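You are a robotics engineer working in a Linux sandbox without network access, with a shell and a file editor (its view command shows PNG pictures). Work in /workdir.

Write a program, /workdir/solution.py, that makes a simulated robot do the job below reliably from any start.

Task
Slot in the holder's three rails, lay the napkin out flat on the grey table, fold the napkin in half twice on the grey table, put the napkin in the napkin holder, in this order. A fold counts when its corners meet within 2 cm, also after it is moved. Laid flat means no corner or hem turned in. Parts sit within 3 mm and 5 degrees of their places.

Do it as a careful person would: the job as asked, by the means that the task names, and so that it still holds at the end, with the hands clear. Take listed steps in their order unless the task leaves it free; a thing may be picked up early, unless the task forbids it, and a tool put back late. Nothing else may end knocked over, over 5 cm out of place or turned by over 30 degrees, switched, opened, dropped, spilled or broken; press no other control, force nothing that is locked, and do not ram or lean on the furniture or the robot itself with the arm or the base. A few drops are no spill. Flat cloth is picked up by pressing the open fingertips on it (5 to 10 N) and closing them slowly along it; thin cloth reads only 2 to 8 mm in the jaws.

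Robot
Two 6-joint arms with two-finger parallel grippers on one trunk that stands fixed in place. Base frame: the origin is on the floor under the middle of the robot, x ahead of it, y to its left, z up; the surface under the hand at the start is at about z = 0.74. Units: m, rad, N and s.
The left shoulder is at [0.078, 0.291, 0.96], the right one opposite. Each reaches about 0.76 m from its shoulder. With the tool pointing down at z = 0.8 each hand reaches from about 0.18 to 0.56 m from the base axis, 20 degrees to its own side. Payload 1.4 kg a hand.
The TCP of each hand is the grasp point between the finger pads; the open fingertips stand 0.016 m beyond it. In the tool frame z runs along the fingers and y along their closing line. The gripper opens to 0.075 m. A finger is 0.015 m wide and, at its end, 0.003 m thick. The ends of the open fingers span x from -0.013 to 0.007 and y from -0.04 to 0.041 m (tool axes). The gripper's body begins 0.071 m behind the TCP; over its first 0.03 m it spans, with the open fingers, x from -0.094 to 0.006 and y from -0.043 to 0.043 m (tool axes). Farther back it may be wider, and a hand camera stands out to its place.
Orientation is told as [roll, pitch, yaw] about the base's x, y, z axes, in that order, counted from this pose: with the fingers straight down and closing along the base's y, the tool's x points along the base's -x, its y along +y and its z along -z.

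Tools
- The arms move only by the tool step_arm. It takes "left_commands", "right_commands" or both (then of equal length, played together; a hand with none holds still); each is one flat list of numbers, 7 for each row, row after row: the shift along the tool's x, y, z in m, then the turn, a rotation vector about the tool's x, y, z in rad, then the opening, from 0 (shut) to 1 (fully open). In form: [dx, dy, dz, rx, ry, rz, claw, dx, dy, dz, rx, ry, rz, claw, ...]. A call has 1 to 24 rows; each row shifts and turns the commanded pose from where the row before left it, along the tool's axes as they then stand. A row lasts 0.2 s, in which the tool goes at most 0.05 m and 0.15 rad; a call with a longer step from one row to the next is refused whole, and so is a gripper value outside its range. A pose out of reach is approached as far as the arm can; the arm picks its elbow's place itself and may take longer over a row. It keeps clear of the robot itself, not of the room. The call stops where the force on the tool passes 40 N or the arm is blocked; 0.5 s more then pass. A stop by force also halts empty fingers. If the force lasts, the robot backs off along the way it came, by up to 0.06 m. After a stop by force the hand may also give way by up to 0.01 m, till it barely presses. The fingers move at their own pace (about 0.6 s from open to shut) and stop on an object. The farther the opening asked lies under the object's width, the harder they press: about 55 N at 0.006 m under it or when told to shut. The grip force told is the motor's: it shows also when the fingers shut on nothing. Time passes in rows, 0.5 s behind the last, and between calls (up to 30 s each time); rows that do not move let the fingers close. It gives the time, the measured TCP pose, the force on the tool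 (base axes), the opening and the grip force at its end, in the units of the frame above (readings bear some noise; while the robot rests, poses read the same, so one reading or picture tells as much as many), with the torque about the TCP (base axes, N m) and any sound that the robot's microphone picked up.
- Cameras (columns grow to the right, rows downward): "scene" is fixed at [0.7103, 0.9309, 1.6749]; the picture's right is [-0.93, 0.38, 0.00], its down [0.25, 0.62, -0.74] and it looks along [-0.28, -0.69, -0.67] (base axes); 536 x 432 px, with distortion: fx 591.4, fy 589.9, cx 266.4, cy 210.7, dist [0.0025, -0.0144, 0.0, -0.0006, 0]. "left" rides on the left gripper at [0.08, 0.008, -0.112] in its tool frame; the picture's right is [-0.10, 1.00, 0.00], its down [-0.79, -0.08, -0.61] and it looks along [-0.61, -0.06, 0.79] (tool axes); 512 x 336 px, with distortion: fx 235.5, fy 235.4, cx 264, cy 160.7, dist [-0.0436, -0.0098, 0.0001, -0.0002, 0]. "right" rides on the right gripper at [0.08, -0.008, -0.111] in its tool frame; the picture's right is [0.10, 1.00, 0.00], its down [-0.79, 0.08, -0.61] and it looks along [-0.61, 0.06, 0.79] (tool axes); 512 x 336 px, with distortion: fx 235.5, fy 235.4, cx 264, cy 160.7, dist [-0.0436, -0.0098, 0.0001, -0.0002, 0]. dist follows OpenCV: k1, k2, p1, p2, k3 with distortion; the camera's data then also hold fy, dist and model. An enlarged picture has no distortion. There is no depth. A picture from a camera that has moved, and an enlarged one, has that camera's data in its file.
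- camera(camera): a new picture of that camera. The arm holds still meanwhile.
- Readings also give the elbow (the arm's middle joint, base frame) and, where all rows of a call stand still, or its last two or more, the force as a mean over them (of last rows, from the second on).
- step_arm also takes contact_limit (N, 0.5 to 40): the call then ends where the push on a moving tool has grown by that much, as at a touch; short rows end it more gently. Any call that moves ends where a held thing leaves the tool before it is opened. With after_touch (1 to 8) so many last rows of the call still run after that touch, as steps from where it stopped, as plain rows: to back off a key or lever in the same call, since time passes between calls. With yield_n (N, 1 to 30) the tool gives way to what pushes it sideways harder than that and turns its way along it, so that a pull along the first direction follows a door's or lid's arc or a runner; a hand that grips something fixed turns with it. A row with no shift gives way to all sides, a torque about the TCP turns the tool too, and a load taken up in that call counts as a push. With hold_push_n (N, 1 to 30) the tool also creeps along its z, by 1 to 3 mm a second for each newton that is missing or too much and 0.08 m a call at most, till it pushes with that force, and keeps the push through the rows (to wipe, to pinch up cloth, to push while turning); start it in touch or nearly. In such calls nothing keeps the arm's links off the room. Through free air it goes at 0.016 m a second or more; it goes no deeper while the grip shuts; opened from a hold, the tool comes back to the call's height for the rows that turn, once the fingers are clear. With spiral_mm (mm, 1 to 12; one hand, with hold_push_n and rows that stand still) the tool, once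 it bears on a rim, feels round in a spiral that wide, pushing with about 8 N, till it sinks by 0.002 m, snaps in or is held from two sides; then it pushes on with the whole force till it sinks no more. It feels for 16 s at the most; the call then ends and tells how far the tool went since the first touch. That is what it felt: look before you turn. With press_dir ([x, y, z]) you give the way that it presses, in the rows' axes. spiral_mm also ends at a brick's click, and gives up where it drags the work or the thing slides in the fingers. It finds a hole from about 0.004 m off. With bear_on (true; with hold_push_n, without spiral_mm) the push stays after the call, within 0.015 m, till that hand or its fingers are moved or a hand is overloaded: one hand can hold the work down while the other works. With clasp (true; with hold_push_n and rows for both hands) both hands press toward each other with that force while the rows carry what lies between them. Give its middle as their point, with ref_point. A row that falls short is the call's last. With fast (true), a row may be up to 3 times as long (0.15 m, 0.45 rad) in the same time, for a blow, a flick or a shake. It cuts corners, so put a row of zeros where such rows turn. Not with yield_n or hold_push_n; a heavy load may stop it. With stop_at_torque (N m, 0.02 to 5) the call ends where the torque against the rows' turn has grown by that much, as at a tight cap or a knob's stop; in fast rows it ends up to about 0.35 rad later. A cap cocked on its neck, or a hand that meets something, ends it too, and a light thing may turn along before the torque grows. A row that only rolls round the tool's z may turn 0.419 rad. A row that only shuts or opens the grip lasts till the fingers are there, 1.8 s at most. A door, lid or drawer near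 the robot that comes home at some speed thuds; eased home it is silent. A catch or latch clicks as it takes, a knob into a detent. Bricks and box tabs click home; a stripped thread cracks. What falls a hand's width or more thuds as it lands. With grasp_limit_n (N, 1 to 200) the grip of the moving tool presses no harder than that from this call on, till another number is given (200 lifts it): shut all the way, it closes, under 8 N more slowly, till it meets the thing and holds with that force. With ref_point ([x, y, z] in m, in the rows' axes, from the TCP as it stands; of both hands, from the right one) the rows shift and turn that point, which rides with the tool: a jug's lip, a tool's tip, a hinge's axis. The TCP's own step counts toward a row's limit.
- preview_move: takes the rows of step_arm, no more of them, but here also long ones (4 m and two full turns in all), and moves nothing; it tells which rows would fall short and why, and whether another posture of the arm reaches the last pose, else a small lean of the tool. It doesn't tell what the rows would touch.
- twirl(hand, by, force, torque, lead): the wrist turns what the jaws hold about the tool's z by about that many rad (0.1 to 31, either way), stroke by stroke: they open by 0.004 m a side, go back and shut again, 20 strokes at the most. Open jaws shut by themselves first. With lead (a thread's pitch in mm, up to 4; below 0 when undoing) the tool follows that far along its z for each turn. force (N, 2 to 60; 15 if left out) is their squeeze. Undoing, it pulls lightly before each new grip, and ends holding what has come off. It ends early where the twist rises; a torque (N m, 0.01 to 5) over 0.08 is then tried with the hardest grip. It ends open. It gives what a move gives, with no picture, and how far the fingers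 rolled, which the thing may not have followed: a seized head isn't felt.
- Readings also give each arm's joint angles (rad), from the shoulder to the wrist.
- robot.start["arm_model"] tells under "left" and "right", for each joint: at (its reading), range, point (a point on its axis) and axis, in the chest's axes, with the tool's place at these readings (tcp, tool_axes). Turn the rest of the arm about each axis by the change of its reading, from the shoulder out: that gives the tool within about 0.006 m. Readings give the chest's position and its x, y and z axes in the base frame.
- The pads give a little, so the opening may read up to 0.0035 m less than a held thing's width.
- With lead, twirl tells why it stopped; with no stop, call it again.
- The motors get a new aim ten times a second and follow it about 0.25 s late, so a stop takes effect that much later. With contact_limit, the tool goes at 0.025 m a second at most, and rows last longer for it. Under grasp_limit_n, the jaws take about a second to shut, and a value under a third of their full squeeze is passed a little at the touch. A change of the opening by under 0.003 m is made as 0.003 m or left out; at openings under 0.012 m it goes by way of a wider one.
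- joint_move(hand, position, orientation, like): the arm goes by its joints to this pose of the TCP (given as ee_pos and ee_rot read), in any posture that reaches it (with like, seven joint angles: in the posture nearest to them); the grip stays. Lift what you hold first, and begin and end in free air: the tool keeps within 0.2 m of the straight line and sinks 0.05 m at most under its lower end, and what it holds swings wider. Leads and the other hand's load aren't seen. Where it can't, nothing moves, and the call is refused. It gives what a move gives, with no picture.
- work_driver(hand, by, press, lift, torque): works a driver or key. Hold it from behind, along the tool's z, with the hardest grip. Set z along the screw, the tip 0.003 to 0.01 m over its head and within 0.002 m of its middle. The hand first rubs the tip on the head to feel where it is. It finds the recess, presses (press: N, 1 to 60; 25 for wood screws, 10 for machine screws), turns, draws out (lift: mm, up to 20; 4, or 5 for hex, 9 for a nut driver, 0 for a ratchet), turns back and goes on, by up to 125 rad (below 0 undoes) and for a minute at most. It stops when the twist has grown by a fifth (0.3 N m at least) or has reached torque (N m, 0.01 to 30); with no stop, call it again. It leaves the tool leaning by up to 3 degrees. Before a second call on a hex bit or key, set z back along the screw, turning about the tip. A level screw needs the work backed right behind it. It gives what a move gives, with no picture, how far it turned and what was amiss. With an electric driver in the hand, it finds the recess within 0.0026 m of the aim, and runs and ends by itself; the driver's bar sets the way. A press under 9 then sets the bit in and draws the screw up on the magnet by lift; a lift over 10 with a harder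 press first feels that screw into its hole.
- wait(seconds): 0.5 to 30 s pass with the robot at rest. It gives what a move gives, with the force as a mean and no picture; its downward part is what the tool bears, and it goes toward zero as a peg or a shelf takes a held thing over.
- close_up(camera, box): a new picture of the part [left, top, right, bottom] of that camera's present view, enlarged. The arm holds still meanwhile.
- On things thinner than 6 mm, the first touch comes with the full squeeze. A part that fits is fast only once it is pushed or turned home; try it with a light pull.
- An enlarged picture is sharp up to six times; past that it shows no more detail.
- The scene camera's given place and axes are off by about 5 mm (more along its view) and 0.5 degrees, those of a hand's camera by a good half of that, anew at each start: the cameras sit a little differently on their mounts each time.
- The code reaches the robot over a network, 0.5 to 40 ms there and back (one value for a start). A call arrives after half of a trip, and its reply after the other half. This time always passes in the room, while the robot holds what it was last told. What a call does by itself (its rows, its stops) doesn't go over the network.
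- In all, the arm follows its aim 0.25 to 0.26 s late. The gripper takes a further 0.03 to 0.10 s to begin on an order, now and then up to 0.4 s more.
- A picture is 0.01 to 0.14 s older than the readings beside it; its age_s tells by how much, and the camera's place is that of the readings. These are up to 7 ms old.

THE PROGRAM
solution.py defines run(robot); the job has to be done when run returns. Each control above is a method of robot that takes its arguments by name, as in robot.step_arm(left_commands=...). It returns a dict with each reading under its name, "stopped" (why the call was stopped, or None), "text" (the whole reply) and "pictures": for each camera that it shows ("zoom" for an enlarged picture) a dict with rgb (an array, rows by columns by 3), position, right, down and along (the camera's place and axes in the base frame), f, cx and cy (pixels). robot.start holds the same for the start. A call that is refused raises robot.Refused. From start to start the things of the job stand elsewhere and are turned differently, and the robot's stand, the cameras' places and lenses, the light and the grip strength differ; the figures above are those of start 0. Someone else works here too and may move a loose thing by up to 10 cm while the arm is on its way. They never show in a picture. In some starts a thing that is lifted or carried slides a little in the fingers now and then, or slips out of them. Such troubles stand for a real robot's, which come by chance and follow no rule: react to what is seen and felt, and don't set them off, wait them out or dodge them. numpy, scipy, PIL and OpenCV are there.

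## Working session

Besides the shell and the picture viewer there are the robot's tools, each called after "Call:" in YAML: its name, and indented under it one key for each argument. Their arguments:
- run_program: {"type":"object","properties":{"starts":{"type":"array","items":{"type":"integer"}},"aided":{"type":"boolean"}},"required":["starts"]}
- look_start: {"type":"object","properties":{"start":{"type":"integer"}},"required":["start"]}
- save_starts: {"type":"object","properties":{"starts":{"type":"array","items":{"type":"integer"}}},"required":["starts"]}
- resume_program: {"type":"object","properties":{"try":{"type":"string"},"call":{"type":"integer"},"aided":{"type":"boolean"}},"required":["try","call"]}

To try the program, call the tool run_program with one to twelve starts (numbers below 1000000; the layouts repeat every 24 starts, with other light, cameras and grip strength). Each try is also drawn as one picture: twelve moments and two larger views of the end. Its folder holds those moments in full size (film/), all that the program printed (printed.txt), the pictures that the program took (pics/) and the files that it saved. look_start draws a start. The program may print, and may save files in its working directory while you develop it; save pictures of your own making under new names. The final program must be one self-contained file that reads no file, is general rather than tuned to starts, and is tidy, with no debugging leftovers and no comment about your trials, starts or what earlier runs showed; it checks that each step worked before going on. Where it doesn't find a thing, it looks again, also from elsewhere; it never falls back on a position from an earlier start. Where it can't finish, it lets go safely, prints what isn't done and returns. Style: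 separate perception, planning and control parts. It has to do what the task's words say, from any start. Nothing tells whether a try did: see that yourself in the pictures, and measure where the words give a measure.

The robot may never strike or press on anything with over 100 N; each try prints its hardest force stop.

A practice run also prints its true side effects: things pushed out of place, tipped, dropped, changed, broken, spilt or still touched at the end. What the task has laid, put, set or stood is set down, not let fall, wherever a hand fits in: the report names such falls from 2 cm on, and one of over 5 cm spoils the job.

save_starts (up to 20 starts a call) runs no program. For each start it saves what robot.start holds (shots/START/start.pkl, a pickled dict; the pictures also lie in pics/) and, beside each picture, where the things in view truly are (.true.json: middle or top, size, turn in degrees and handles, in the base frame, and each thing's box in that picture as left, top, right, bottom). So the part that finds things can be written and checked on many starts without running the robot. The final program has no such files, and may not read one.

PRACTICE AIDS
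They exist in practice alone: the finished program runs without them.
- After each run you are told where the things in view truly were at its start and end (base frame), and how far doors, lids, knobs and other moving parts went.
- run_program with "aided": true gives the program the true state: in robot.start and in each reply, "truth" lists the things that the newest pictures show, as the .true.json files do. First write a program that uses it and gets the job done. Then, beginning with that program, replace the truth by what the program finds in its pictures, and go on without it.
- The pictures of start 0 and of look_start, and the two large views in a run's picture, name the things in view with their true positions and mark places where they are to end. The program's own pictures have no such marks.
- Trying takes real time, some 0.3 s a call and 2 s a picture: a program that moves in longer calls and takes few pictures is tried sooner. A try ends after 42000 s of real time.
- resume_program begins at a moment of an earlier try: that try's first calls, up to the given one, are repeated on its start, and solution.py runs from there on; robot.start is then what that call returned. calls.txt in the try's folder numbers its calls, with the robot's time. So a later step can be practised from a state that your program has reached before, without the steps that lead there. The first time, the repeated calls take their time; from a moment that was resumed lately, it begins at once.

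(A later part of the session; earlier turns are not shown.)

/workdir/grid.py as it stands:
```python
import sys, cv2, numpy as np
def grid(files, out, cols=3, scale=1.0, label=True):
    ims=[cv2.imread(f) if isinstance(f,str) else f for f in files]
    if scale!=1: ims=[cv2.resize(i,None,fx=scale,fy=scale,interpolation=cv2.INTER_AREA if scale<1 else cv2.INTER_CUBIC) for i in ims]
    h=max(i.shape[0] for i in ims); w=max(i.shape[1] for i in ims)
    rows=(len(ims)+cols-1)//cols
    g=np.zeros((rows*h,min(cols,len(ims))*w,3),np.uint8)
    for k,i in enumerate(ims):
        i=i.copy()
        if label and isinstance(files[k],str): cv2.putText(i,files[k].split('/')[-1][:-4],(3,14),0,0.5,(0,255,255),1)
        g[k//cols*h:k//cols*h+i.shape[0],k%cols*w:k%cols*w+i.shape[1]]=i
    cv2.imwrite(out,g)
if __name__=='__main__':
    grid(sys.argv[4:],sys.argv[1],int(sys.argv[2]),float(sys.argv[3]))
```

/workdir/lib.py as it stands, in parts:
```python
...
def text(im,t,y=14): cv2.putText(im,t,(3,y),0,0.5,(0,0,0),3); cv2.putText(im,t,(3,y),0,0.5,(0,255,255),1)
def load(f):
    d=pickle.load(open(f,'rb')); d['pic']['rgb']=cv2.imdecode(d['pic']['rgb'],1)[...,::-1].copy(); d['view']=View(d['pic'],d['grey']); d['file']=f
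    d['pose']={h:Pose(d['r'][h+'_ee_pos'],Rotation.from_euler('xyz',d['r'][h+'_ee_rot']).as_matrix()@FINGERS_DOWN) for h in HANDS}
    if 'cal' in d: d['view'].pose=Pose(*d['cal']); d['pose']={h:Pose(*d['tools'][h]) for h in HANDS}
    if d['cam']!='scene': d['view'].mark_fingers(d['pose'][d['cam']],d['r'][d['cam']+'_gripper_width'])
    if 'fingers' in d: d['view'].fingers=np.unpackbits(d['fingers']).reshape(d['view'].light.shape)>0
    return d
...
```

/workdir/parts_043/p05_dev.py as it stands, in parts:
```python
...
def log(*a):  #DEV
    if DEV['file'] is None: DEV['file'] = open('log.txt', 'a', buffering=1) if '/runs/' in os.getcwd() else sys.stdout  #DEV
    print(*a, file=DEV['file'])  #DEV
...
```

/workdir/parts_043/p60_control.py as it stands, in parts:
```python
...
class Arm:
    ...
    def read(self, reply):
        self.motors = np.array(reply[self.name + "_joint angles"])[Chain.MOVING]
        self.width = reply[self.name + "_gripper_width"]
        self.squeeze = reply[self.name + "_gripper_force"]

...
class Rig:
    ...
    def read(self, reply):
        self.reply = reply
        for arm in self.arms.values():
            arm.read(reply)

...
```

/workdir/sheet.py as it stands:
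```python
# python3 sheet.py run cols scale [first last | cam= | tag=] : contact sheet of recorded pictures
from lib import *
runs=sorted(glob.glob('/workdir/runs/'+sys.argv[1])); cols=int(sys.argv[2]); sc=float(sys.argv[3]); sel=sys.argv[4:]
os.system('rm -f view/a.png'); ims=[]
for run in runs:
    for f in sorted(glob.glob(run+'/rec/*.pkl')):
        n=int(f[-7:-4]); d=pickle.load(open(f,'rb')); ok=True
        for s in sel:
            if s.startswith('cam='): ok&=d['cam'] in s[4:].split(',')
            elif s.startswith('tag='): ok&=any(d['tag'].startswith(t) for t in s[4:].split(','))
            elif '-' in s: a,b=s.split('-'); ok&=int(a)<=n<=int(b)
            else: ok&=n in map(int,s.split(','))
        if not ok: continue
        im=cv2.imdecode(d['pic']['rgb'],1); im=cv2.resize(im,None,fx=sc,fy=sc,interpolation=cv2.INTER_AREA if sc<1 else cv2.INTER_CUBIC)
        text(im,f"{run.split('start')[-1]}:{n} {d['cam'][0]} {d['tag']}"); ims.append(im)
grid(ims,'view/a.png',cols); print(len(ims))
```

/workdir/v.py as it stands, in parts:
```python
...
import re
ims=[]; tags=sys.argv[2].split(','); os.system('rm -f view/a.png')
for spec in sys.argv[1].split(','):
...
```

View /workdir/view/a.png

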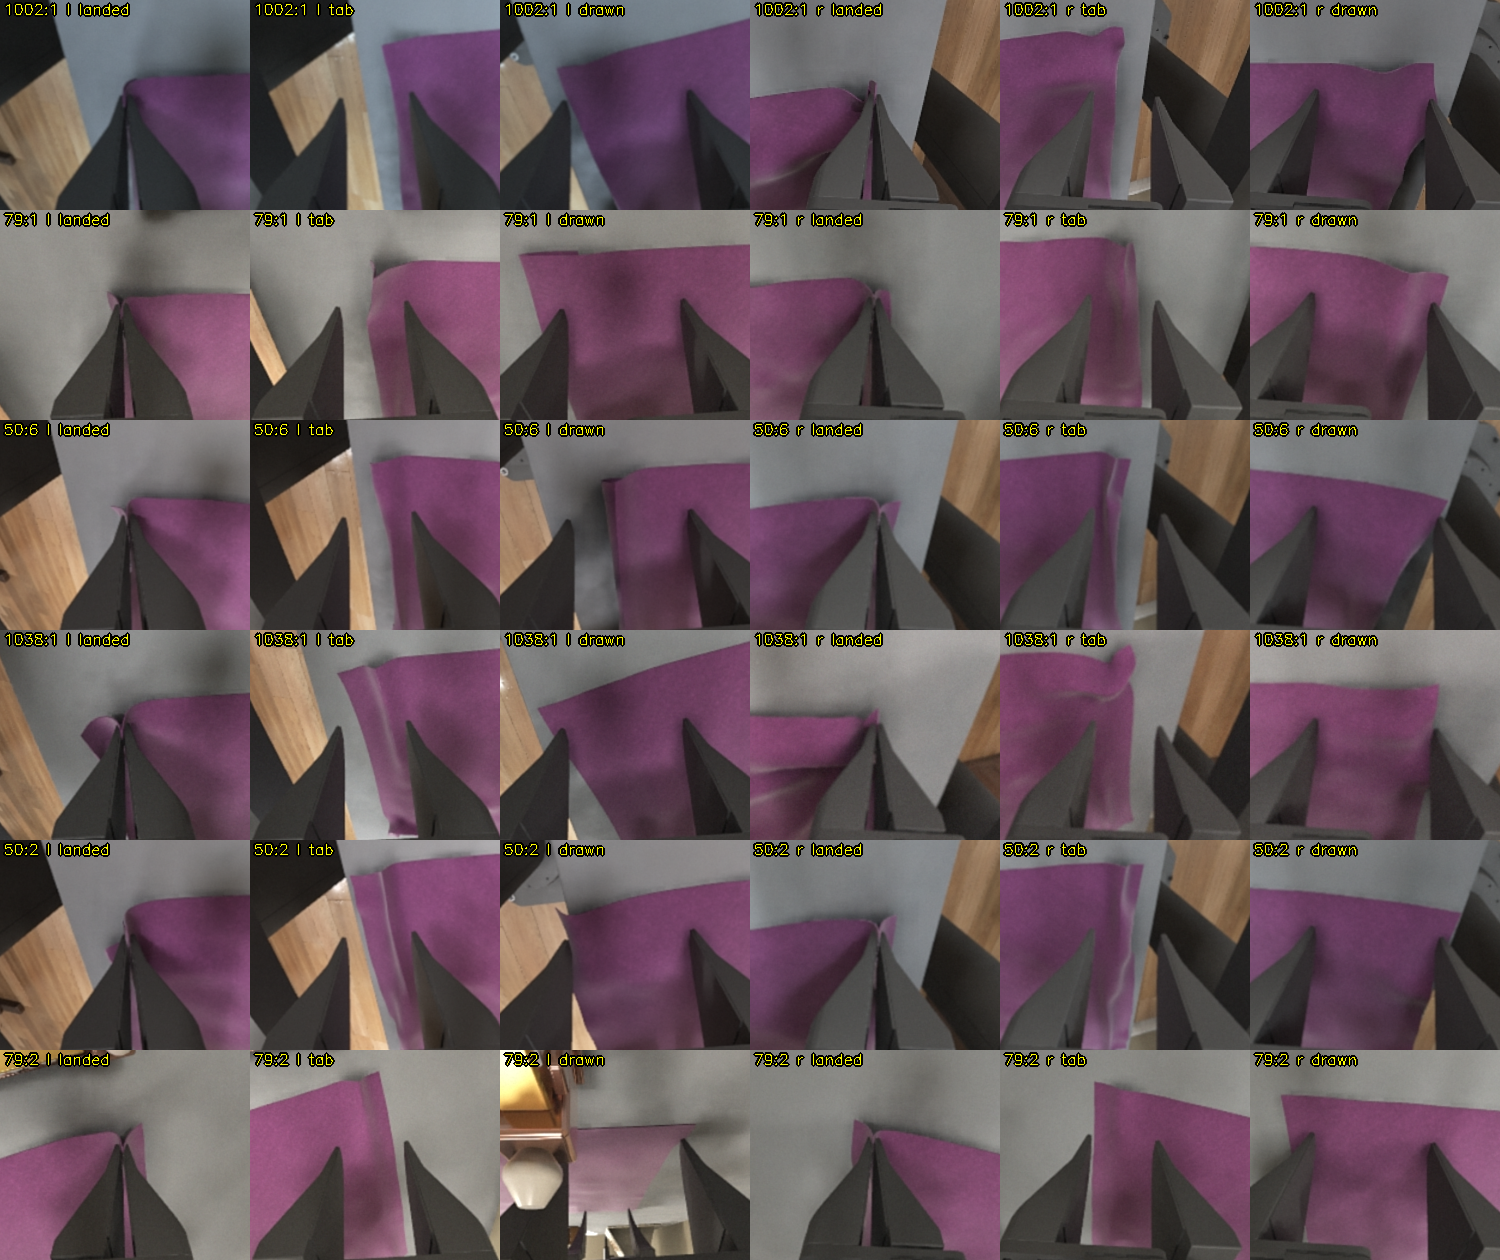

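```bash
cd /workdir; for s in 79 1038; do sed -n '/CHECKPOINT flat/,$p' runs/044_start$s/log.txt | grep -v "^    t=\|  pic \|pressed" | cut -c1-210; done; python sheet.py '044_start[17][09]*' 5 0.6 tag=z-pinched,z-lifted,z-laid,z-taken,z-unp | tail -1
```

```text
CHECKPOINT flat_257 call 257
  over left 411 [ 4.  -0.6  0. ] -0.005 [334. 337.]
  corner left -1 132 [-0.8 -3.5  0. ]
  corner left 1 133 [ 4.1 -0.5  0. ]
  over right 377 [-4.9 -8.5  0. ] -0.01 [330. 325.]
  corner right -1 114 [-15.1  -1.7   0. ]
  corner right 1 148 [  8.3 -13.6   0. ]
FOLD {'left': [0.458, 0.005, 0.74, -1.49, 0.0], 'right': [0.48, -0.301, 0.74, 1.66, 0.0]}
  slips {'left': np.float64(-5.0), 'right': np.float64(-0.5)}
  slips {'left': np.float64(-1.7), 'right': np.float64(-0.9)}
  widths {'left': 0.0019, 'right': 0.0019} 0.056
NAPKIN z-pinched open 0.89 top 0.766 [[600, 48, 743], [644, -286, 741], [358, -323, 741], [304, 5, 745]] sides [299. 337. 288. 332.]
NAPKIN z-lifted open 0.15 top 0.932 [[623, -65, 761], [462, -361, 773], [454, -353, 772], [615, -63, 754]] sides [ 11. 337.  11. 332.]
  widths [0.0019, 0.0019]
NAPKIN z-laid open 0.51 top 0.761 [[587, -26, 741], [431, -323, 742], [427, -316, 741], [585, -28, 741]] sides [  3. 335.   8. 328.]
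  widths [0.0019, 0.0019]
    TEXT right hand out of reach, approached as far as the arm can: row 5 (row 5: the arm would meet the robot's body; short by 0.012 m and 0.0 rad)
  RESYNC left [0. 0. 0. 2. 0. 0.] 370.8 
  RESYNC refused
NAPKIN check2 open 0.52 top 0.744 [[588, -26, 741], [431, -323, 742], [427, -316, 741], [586, -28, 741]] sides [  3. 336.   8. 329.]
SHEET [ 432. -131.] 1.08 [335. 168.] corners [1. 2. 2. 2.] rim [3. 3. 2. 1. 1.] unseen 0
NAPKIN surveyed open 0.52 top 0.744 [[588, -26, 741], [431, -323, 742], [427, -316, 741], [586, -28, 741]] sides [  3. 336.   8. 329.]
CHECKPOINT fold1_302 call 302
FOLD1 xy gaps [  3.   8. 329. 332. 333. 336.]
  over left 641 [-4.8 -1.5  0. ] -0.024 [331. 166.]
  over right 409 [-13.3   6.8   0. ] -0.022 [326. 161.]
FOLD {'left': [0.377, -0.105, 0.74, -0.49, 0.6], 'right': [0.455, -0.16, 0.74, -0.49, 0.3]}
  slips {'left': np.float64(-0.5), 'right': np.float64(-12.7)}
  slips {'left': np.float64(-1.1), 'right': np.float64(1.0)}
  widths {'left': 0.0022, 'right': 0.0027} 0.074
NAPKIN z-pinched open 0.37 top 0.795 [[557, -82, 741], [424, -277, 742], [412, -289, 741], [556, -83, 741]] sides [  1. 236.  17. 251.]
    TEXT right hand out of reach, approached as far as the arm can: row 6 (row 6: joint 4 at its end (1 is at the shoulder); short by 0.01 m and 0.0 rad)
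  RESYNC left [-1. -2.  0. -6.  0.  0.] 419.8 
  RESYNC refused
NAPKIN z-lifted open 0.1 top 0.96 [[577, -158, 794], [511, -147, 807], [545, -169, 798], [575, -147, 788]] sides [13. 68. 41. 39.]
  widths [0.0022, 0.0027]
NAPKIN z-laid open 0.21 top 0.822 [[489, -174, 742], [426, -140, 741], [473, -186, 741], [482, -171, 742]] sides [ 8. 72. 66. 18.]
  widths [0.0022, 0.0027]
NAPKIN check4 open 0.27 top 0.789 [[490, -172, 742], [426, -141, 741], [475, -186, 741], [484, -170, 741]] sides [ 6. 71. 67. 18.]
SHEET [404. -79.] -0.08 [179. 166.] corners [11. 13.  2. 42.] rim [34. 31. 27. 21. 19.] unseen 0
NAPKIN surveyed open 0.27 top 0.789 [[490, -172, 742], [426, -141, 741], [475, -186, 741], [484, -170, 741]] sides [ 6. 71. 67. 18.]
CHECKPOINT fold2_342 call 342
FOLD2 xy gaps [ 6. 18. 21. 65. 67. 71.]
  holder left score 0.30 agree 128 3
  cal chi 1.2 err [-2.9 -4.9 -2.7 13.6 -8.  -0.1]
  ROUTE gap 0.107 [6] [['right'], ['left']]
  over left 363 [  1.9 -12.    0. ] -0.039 [175. 166.]
  slips {'left': np.float64(-0.1)}
  widths {'left': 0.003} 0.064
NAPKIN z-taken open 0.23 top 0.799 [[491, -165, 742], [428, -143, 741], [481, -182, 741], [489, -165, 741]] sides [ 2. 67. 66. 19.]
NAPKIN z-lifted open 0.09 top 0.989 [[569, 137, 813], [526, 134, 867], [529, 130, 812], [548, 164, 813]] sides [34. 69. 55. 39.]
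  widths [0.003]
NAPKIN z-laid open 0.23 top 0.8 [[508, 146, 750], [440, 139, 749], [510, 130, 749], [505, 152, 750]] sides [ 7. 68. 71. 23.]
  widths [0.0027]
NAPKIN check4 open 0.26 top 0.782 [[510, 146, 750], [440, 139, 749], [509, 130, 749], [507, 152, 750]] sides [ 7. 70. 70. 22.]
SHEET [422. 220.] -0.01 [171. 167.] corners [ 4.  6.  0. 22.] rim [16. 12. 10.  9.  8.] unseen 0
NAPKIN surveyed open 0.26 top 0.782 [[510, 146, 750], [440, 139, 749], [509, 130, 749], [507, 152, 750]] sides [ 7. 70. 70. 22.]
CHECKPOINT put_370 call 370
PUT xy gaps [ 7. 16. 22. 68. 70. 70.]
DONE True
CHECKPOINT flat_189 call 189
  over left 649 [  4.6 -14.    0. ] 0.016 [336. 338.]
    TEXT left hand out of reach, approached as far as the arm can: row 6 (row 6: the arm would meet the robot's body; short by 0.004 m and 0.0 rad)
  RESYNC left [ 2. -1.  1. -1.  0.  0.] 239.6 
  corner left -1 137 [-10.5 -10.5   0. ]
  corner left 1 120 [  7.6 -24.7   0. ]
  over right 434 [-4.8 -7.5  0. ] -0.009 [328. 325.]
  corner right -1 117 [-11.6  -6.6   0. ]
  corner right 1 135 [-5.3 -8.2  0. ]
FOLD {'left': [0.361, -0.085, 0.74, -1.37, 0.0], 'right': [0.411, -0.361, 0.74, 1.77, 0.0]}
  slips {'left': np.float64(-0.2), 'right': np.float64(0.8)}
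  widths {'left': 0.0018, 'right': 0.0019} 0.056
NAPKIN z-pinched open 0.88 top 0.768 [[497, -23, 746], [563, -347, 743], [274, -405, 742], [209, -82, 742]] sides [294. 331. 295. 329.]
NAPKIN z-lifted open 0.15 top 0.927 [[634, -161, 779], [456, -441, 765], [429, -423, 762], [605, -150, 765]] sides [ 34. 332.  33. 325.]
  widths [0.0018, 0.0019]
NAPKIN z-laid open 0.49 top 0.765 [[579, -133, 745], [413, -414, 747], [408, -414, 742], [549, -118, 741]] sides [ 34. 326.   7. 328.]
  widths [0.0018, 0.0019]
NAPKIN check2 open 0.51 top 0.757 [[579, -133, 745], [413, -414, 747], [408, -414, 742], [549, -118, 741]] sides [ 34. 326.   7. 328.]
SHEET [ 427. -225.] 1.03 [329. 164.] corners [0. 4. 2. 2.] rim [2. 2. 2. 2. 2.] unseen 0
NAPKIN surveyed open 0.51 top 0.757 [[579, -133, 745], [413, -414, 747], [408, -414, 742], [549, -118, 741]] sides [ 34. 326.   7. 328.]
CHECKPOINT fold1_225 call 225
FOLD1 xy gaps [  5.  34. 326. 326. 328. 329.]
  over left 644 [-10.3  -6.7   0. ] -0.002 [333. 165.]
  over right 419 [-12.7   1.2   0. ] 0.006 [325. 160.]
FOLD {'left': [0.373, -0.205, 0.74, -0.54, 0.6], 'right': [0.454, -0.255, 0.74, -0.54, 0.3]}
  slips {'left': np.float64(-4.5), 'right': np.float64(-1.0)}
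  slips {'left': np.float64(2.2), 'right': np.float64(-0.1)}
  widths {'left': 0.0024, 'right': 0.004} 0.074
NAPKIN z-pinched open 0.42 top 0.78 [[563, -161, 744], [436, -385, 749], [427, -392, 741], [535, -140, 741]] sides [ 35. 258.  14. 274.]
    TEXT left hand out of reach, approached as far as the arm can: row 6 (row 6: the arm would meet the other arm; short by 0.013 m and 0.0 rad)
  RESYNC left [ 0. -2.  2. -3.  0.  0.] 339.3 
  RESYNC right [-1.  0. -2.  2.  0.  1.] 340.0 
NAPKIN z-lifted open 0.08 top 0.932 [[581, -234, 775], [536, -254, 767], [551, -243, 748], [559, -226, 770]] sides [24. 50. 27. 29.]
  widths [0.0022, 0.0029]
NAPKIN z-laid open 0.24 top 0.776 [[510, -252, 745], [503, -263, 741], [471, -242, 741], [508, -216, 745]] sides [36. 14. 38. 45.]
  widths [0.0022, 0.003]
NAPKIN check4 open 0.26 top 0.76 [[511, -248, 749], [503, -262, 741], [471, -242, 741], [508, -213, 745]] sides [35. 18. 38. 47.]
SHEET [ 435. -164.] -0.03 [165. 165.] corners [ 1.  8.  4. 13.] rim [8. 6. 6. 5. 5.] unseen 0
NAPKIN surveyed open 0.26 top 0.76 [[511, -248, 749], [503, -262, 741], [471, -242, 741], [508, -213, 745]] sides [35. 18. 38. 47.]
CHECKPOINT fold2_266 call 266
FOLD2 xy gaps [16. 35. 38. 40. 47. 49.]
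  holder left score 0.31 agree 121 3
  cal chi 1.7 err [-1.5 -6.7 -2.1 18.7 -4.3 -0. ]
  over left 433 [-0.7 -9.7  0. ] 0.021 [164. 165.]
  slips {'left': np.float64(3.6)}
  slips {'left': np.float64(1.0)}
  widths {'left': 0.0025} 0.064
NAPKIN z-taken open 0.23 top 0.781 [[525, -256, 755], [527, -273, 741], [494, -253, 741], [530, -224, 748]] sides [33. 22. 39. 47.]
NAPKIN z-lifted open 0.09 top 0.974 [[626, 51, 823], [577, 85, 775], [581, 77, 785], [610, 71, 810]] sides [29. 77. 13. 39.]
  widths [0.0025]
NAPKIN z-laid open 0.22 top 0.78 [[560, 31, 768], [551, 70, 749], [560, 46, 749], [573, 67, 764]] sides [38. 44. 26. 29.]
  widths [0.0025]
NAPKIN check4 open 0.23 top 0.782 [[550, 32, 768], [551, 70, 749], [559, 46, 749], [566, 67, 763]] sides [39. 42. 25. 26.]
SHEET [500. 107.] 0.06 [177. 149.] corners [ 9. 36. nan  7.] rim [30. 24. 22. 16. 13.] unseen 1
NAPKIN surveyed open 0.23 top 0.782 [[550, 32, 768], [551, 70, 749], [559, 46, 749], [566, 67, 763]] sides [39. 42. 25. 26.]
CHECKPOINT put_298 call 298
PUT xy gaps [15. 17. 22. 25. 38. 38.]
DONE True
18
```

```bash
cd /workdir; cat > fz.py <<'EOF'
# python fz.py runglobs tags cols scale : scene zooms after the flat checkpoint
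from lib import *
import re
ims=[]; os.system('rm -f view/a.png')
for run in sum([sorted(glob.glob('runs/'+g)) for g in sys.argv[1].split(',')],[]):
    s=open(run+'/log.txt').read(); s=s[max(0,s.find('CHECKPOINT flat')):]
    for n,t in eval("[m for m in re.findall(r'  pic (\\d+) \\w+ (\\S+)',s) if m[1] in sys.argv[2].split(',')][%s]"%(sys.argv[5] if len(sys.argv)>5 else ':')):
        d=pickle.load(open(f'{run}/rec/{int(n):03d}.pkl','rb')); im=cv2.imdecode(d['pic']['rgb'],1); sc=float(sys.argv[4])
        im=cv2.resize(im,None,fx=sc,fy=sc,interpolation=cv2.INTER_AREA); text(im,f"{run.split('start')[-1]}:{n} {t}"); ims.append(im)
grid(ims,'view/a.png',int(sys.argv[3])); print(len(ims))
EOF
python fz.py 044_start79,044_start1038 z-pinched,z-lifted,z-laid,z-taken,z-check 6 0.5
```

```text
24
```

View /workdir/view/a.png

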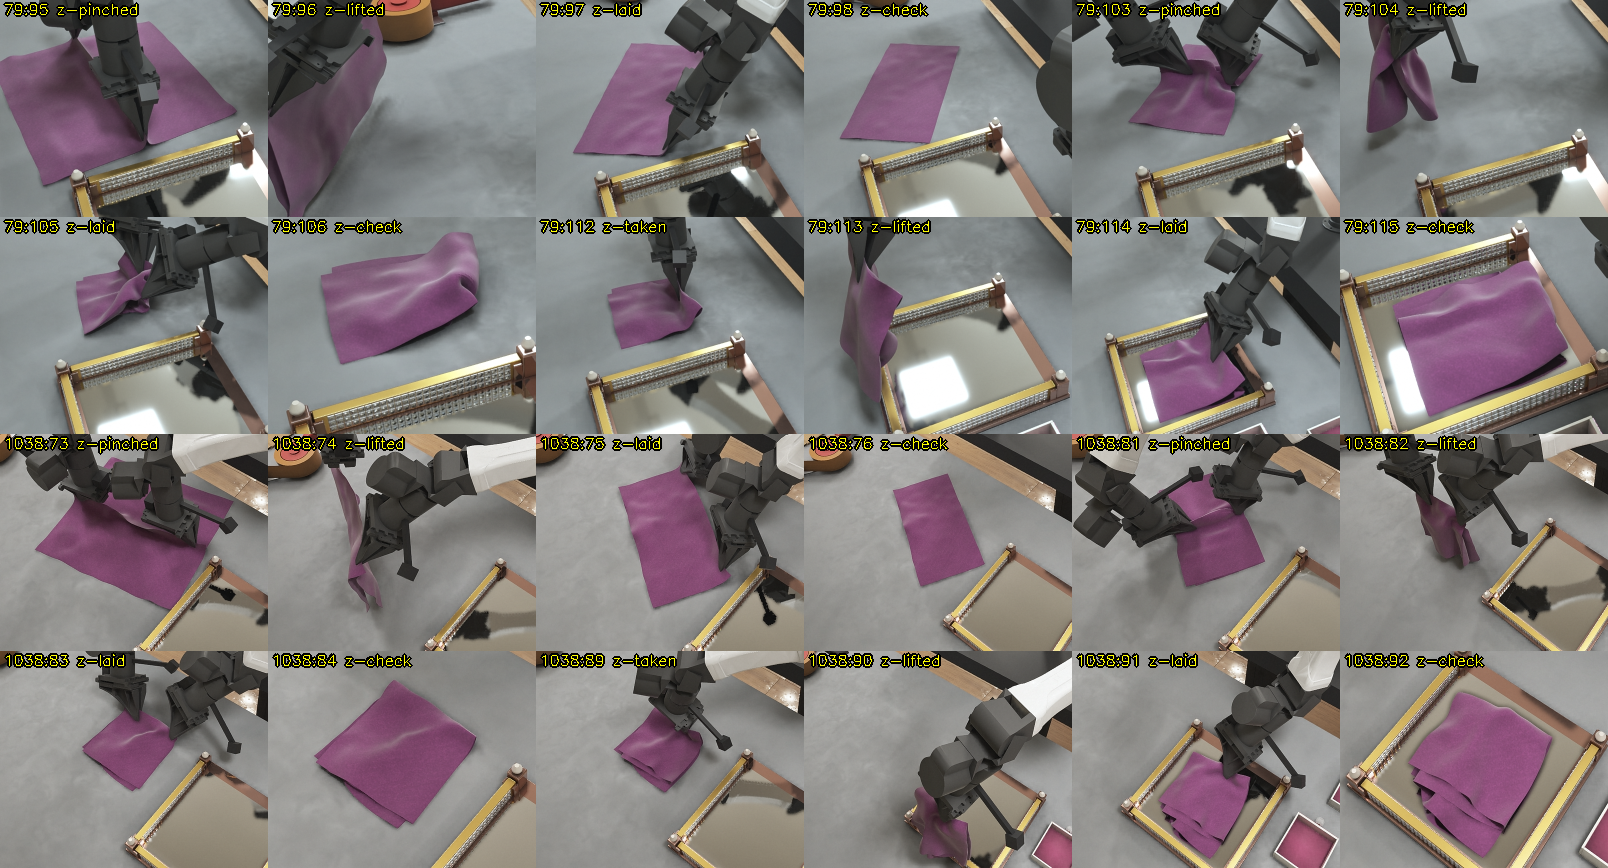

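```bash
cd /workdir
cat parts/p40*; sed -n 1,75p parts/p70*
```

```text
# =============================================================================
# Planning: what the arms can reach
# =============================================================================

def balls_apart(one, two):
    """The gap between two sets of balls, each with rows of x, y, z and radius."""
    return float((np.linalg.norm(one[:, None, :3] - two[None, :, :3], axis=-1) - one[:, None, 3] - two[None, :, 3]).min())


def off_box(balls, frame, half):
    """How far balls keep from a box, given by the pose of its middle and its half sizes."""
    return float((np.linalg.norm(np.maximum(np.abs(frame.inverse() @ balls[:, :3]) - half, 0), axis=1) - balls[:, 3]).min())


class Chain:
    """One arm's kinematics, from the robot's arm model. Works on the six joints that move."""

    MOVING = [0, 1, 3, 4, 5, 6]
    MARGIN = np.array([0.05, 0.06, 0.05, 0.05, 0.05, 0.08])
    LEAST_BEND = 0.25
    HAND = np.array([[-0.044, 0, -0.125, 0.036], [0.085, 0, -0.122, 0.018], [0.03, 0, -0.122, 0.018],
                     [-0.003, 0, -0.005, 0.022], [-0.012, 0, -0.045, 0.032]]
                    + [[x, y, -0.085, 0.024] for x in (-0.074, -0.016) for y in (-0.026, 0.026)])

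    def __init__(self, model, chest):
        self.zero = np.array(model["at"])[self.MOVING]
        self.points = chest @ np.array(model["point"])[self.MOVING]
        self.axes = np.array([unit(a) for a in np.array(model["axis"])[self.MOVING]]) @ chest.R.T
        self.tool = chest @ Pose(model["tcp"], Rotation.from_matrix(np.array(model["tool_axes"]).T).as_matrix())
        self.low, self.high = (np.array(model["range"])[self.MOVING].T + [self.MARGIN, -self.MARGIN])
        upper, fore = unit(self.points[2] - self.points[1]), unit(self.points[3] - self.points[2])
        self.low[2] = self.zero[2] - np.arccos(upper @ fore) + self.LEAST_BEND
        self.base = self.points[0]

    def frames(self, q):
        """The tool's pose, and each joint's axis and a point on it."""
        R, p, axes, points = np.eye(3), np.zeros(3), [], []
        for axis, point, angle in zip(self.axes, self.points, q - self.zero):
            axes.append(R @ axis)
            points.append(R @ point + p)
            R = R @ rot(axis * angle)
            p = points[-1] - R @ point
        return Pose(p, R) @ self.tool, np.array(axes), np.array(points)

    def forward(self, q):
        return self.frames(q)[0]

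    def jacobian(self, q, point=(0.0, 0.0, 0.0)):
        """The tool's pose, and how the joints shift this point of it and turn it."""
        tool, axes, points = self.frames(q)
        return tool, np.vstack([np.cross(axes, tool @ point - points).T, axes.T])

    def body(self, q):
        """Balls that cover the arm, from the shoulder to the fingers and the camera: rows of x, y, z and radius."""
        tool, axes, joints = self.frames(q)
        links = np.vstack([np.linspace(joints[1], joints[2], 6), np.linspace(joints[2], joints[3], 7)[1:],
                           joints[4] + 0.015 * axes[4], joints[5]])
        return np.vstack([np.c_[links, np.full(len(links), 0.038)], np.c_[tool @ self.HAND[:, :3], self.HAND[:, 3]]])

    def off_stand(self, q):
        """How far the hand keeps from the robot's stand, its shelf and its mast, and from its own upper arm."""
        balls = self.body(q)
        return min(off_box(balls[9:], Pose([0.0, 0.0, STAND_Z]), (STAND_FRONT, 1.0, STAND_HALF)),
                   off_box(balls[9:], Pose(), (0.035, 0.035, 2.0)), balls_apart(balls[:5], balls[14:]) - 0.008)

    def offset_by(self, offsets):
        """This chain for joints that truly stand so much beyond their readings."""
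        other = copy.copy(self)
        other.zero = self.zero - offsets
        return other

    def solve(self, pose, q=None):
        """The joint angles for a pose, and whether they reach it. If not, the fingertips' place comes before the axes."""
        watch()  #DEV
        tip = pose @ FINGERTIP
        if q is None:
            side, out = self.axes[0, 2], heading(pose @ [-0.044, 0, -0.166] - self.base)
            roll = wrap(heading(pose.R[:, 1]) - np.pi / 2 - out)
            q = np.array([side * out, 0.5, 1.6, 0.8, np.pi / 2, -side * roll])
        q = np.clip(q, self.low, self.high)
        aim = pose.R
        for count in range(34):
            tool, slopes = self.jacobian(q, FINGERTIP)
            aim = tool.R if count == 28 else aim
            error = np.r_[tip - tool @ FINGERTIP, rotvec(aim @ tool.R.T)]
            if norm(error) < 1e-4:
                break
            weights = np.r_[[1.0] * 3, [0.1 if count < 4 else 0.03] * 3]
            slopes, pull, free = slopes * weights[:, None], error * weights, np.ones(6, bool)
            for _ in range(3):
                step = np.linalg.solve((slopes * free).T @ (slopes * free) + 5e-5 * np.eye(6), (slopes * free).T @ pull)
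                stuck = (q <= self.low) & (step < 0) | (q >= self.high) & (step > 0)
                if not stuck.any():
                    break
                free &= ~stuck
            room = np.where(step > 0, self.high - q, q - self.low) + 1e-4
            step *= min(1.0, (np.minimum(room + (room < 2e-4), 0.4) / np.maximum(np.abs(step), 1e-9)).min())
            q = np.clip(q + step * (0.5 if 10 < count < 28 else 1.0), self.low, self.high)
        return q, norm(error[:3]) < 1e-3 and norm(rotvec(pose.R @ tool.R.T)) < 4e-3

    def nearest(self, pose):
        """The reachable pose that is nearest to this one."""
        return self.forward(self.solve(pose)[0])

    def reaches(self, pose):
        return self.solve(pose)[1]


# =============================================================================
# The job: looking round
# =============================================================================

class Bench:
    """The robot at the table: gets about, looks, and keeps track of the holder."""

    TRAVEL_Z = TABLE_Z + 0.11

    def __init__(self, robot):
        self.rig = Rig(robot)
        self.arms = list(self.rig.arms.values())
        self.calibration = None
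        self.slotted = []

    @property
    def holder(self):
        return self.calibration.holder

    @property
    def keep_out(self):
        """The part of the table's plan beyond the holder, where other pink things stand."""
        return TABLE_CHART.points(TABLE_Z)[..., 1] > self.holder.p[1] + BASE_HALF

    def travel(self, goals, opening=None, settle=0.0):
        """Takes the arms to these poses, rising clear of the table first. An arm that gets stuck draws off and tries again."""
        for _ in range(3):
            rise = {arm: Way(arm.goal.shifted((self.TRAVEL_Z - arm.tip[2]) * UP)) for arm in goals
                    if arm.tip[2] < self.TRAVEL_Z - 0.03}
            joints = {arm: arm.chain.solve(rise[arm].pose, arm.goal_q)[0] if arm in rise else arm.goal_q for arm in self.arms}
            idle = [arm for arm in self.arms if arm.tip[2] > self.TRAVEL_Z - 0.03 and arm.opening > 0]
            swings = [{arm: Way(pose, opening if arm in goals else None, swing=True) for arm, pose in stage.items()}
                      for stage in plan_route(joints, goals, idle)]
            done = self.rig.move(*([rise] if rise else []), *swings, speed=0.04, free=False)
            if done or all(arm.pose.gap(pose)[0] < 0.03 and arm.pose.gap(pose)[1] < 0.2 for arm, pose in goals.items()):
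                break
            log('  STUCK')  #DEV
            for arm in goals:
                room = at_height([0.36, 0.25 * arm.side], max(arm.tip[2], self.TRAVEL_Z))
                self.rig.go(arm, arm.goal.shifted(0.06 * unit(room - arm.tip)), free=False)
        for arm in goals:
            arm.stand_free()
        if settle:
            self.rig.settle(list(goals), settle)

    def rest(self, arms):
        away = {arm: rest_pose(arm) for arm in arms if norm(rest_pose(arm).p - arm.pose.p) > 0.03}
        if away:
            self.travel(away)

    def sight_holder(self, arm, view, anew=False):
        """Measures the holder in a hand's picture; anew, it may have been moved. Gives its pose in that picture, or None."""
        guess, score = spot_holder(view, self.holder)
        if score < 0.1:
            return None
        seen, agree, spread = fit_holder(view, guess, np.r_[[0.02] * 3, [0.08] * 3],
                                         rails=[guess @ place for place in self.slotted], pearls=PEARLS if anew else ())
        log(f'  holder {arm.name} score {score:.2f} agree {agree}', len(DEBUG.get('pearls', ())))  #DEV
        if agree < (50 if anew else 90):
            return None
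        if anew:
            self.calibration.forget_holder(seen)
        self.calibration.add_holder(arm, view, seen, spread)
        return seen

    def look_at_holder(self, arm, yaw=0.0):
        """Finds the holder again. Gives a picture of the whole of it, and its pose in that picture."""
        for turn in yaw + np.array([0.0, 0.0, 0.3, -0.3, 0.6]):
            pose = view_pose(arm, self.holder.p - 0.04 * direction(turn), turn, 0.36, 0.55)
            if pose is not None:
                self.travel({arm: pose}, JAW_TRAVEL)
                view, before = self.rig.look(arm.name), self.holder
                seen = self.sight_holder(arm, view, anew=True)
```

```bash
cd /workdir && ls && wc parts/* && cat build.py && cat exp_full.py
```

```text
an1.py
an10.py
an11.py
an12.py
an13.py
an14.py
an2.py
an3.py
an4.py
an5.py
an6.py
an7.py
an8.py
an9.py
build.py
coll.pkl
crop.py
e1.py
e2.py
ed.py
err.pkl
err2.pkl
exp.py
exp_full.py
expc.py
fz.py
gr.py
grid.py
lg.sh
lib.py
lying.pkl
mock.py
parts
parts_039
parts_043
pics
pin.py
plan.py
rt.py
runs
sheet.py
shots
solution.py
st.py
start0
t1.py
t10.py
t11.py
t12.py
t13.py
t14.py
t15.py
t16.py
t17.py
t18.py
t19.py
t2.py
t20.py
t21.py
t22.py
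t23.py
t24.py
t25.py
t26.py
t3.py
t4.py
t5.py
t6.py
t7.py
t8.py
t9.py
v.py
view
zc.py
    18     71    866 parts/base0.py
    93    392   5156 parts/dev.py
    34    170   1176 parts/p00_head.py
    59    623   5458 parts/p05_dev.py
    91    309   2649 parts/p10_geometry.py
   182   1135   9220 parts/p20_view.py
   100    754   5888 parts/p22_holder.py
    93    554   4800 parts/p24_calibration.py
   116    951   7335 parts/p26_rails.py
   112    685   6380 parts/p30_napkin.py
    62    387   3214 parts/p32_sheet.py
   108    690   5590 parts/p40_kin.py
   106    640   4759 parts/p42_poses.py
   138    906   7147 parts/p44_grips.py
    97    616   4897 parts/p46_slots.py
   239   1285  11518 parts/p60_control.py
   134    766   6996 parts/p70_job.py
   125    789   6920 parts/p72_cloth.py
   156   1074   9037 parts/p74_spread.py
   233   1536  13923 parts/p76_rails.py
   134    979   8263 parts/p78_fold.py
    37    148   1408 parts/p90_run.py
  2467  15460 132600 total
import sys,glob,re
src=''.join(open(f).read() for f in sorted(glob.glob('/workdir/parts/p[0-9]*.py')))
if len(sys.argv)>1 and sys.argv[1]!='final':
    for a in sys.argv[1:]: src+='\n'+open(a).read()
else:
    src=''.join(l for l in src.splitlines(True) if not l.rstrip().endswith('#DEV'))
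open('/workdir/solution.py','w').write(src); compile(src,'solution.py','exec'); print(len(src.splitlines()),'lines')
def run(robot):
    DEV['limit']=2400; DEV['truth']=robot.start.get('truth'); b=Bench(Counted(robot)); k=start_number(); Spreader.ROUNDS=7
    def judge(b,sheet,layers):
        DEV['peep']=False
        if layers>1:
            DEV['tag']=f'surveyL{layers:.0f}'; b.survey(sheet.frame.p); napkin_truth('surveyed'); return True
        t=truth('napkin')
        if not t: return False
        c=corners_true(); sides=np.linalg.norm(c-np.roll(c,1,0),axis=1)
        return t[0]['lies_open']>=.96 and sides.min()>.317
    DEV['judge']=judge
    try:
        b.find_holder(); checkpoint(b,'cal'); RailFitter(b).fit_all(); checkpoint(b,'rails')
        f=Folder(b); q=f.fold_twice(Spreader(b).lay_flat())
        if q is not None: log('DONE',f.put_in_holder(q))
    except KeyboardInterrupt: log('watchdog')
    except Halt as e: log('HALT',e)
    except Exception:
        import traceback; log('ERROR',traceback.format_exc())
```

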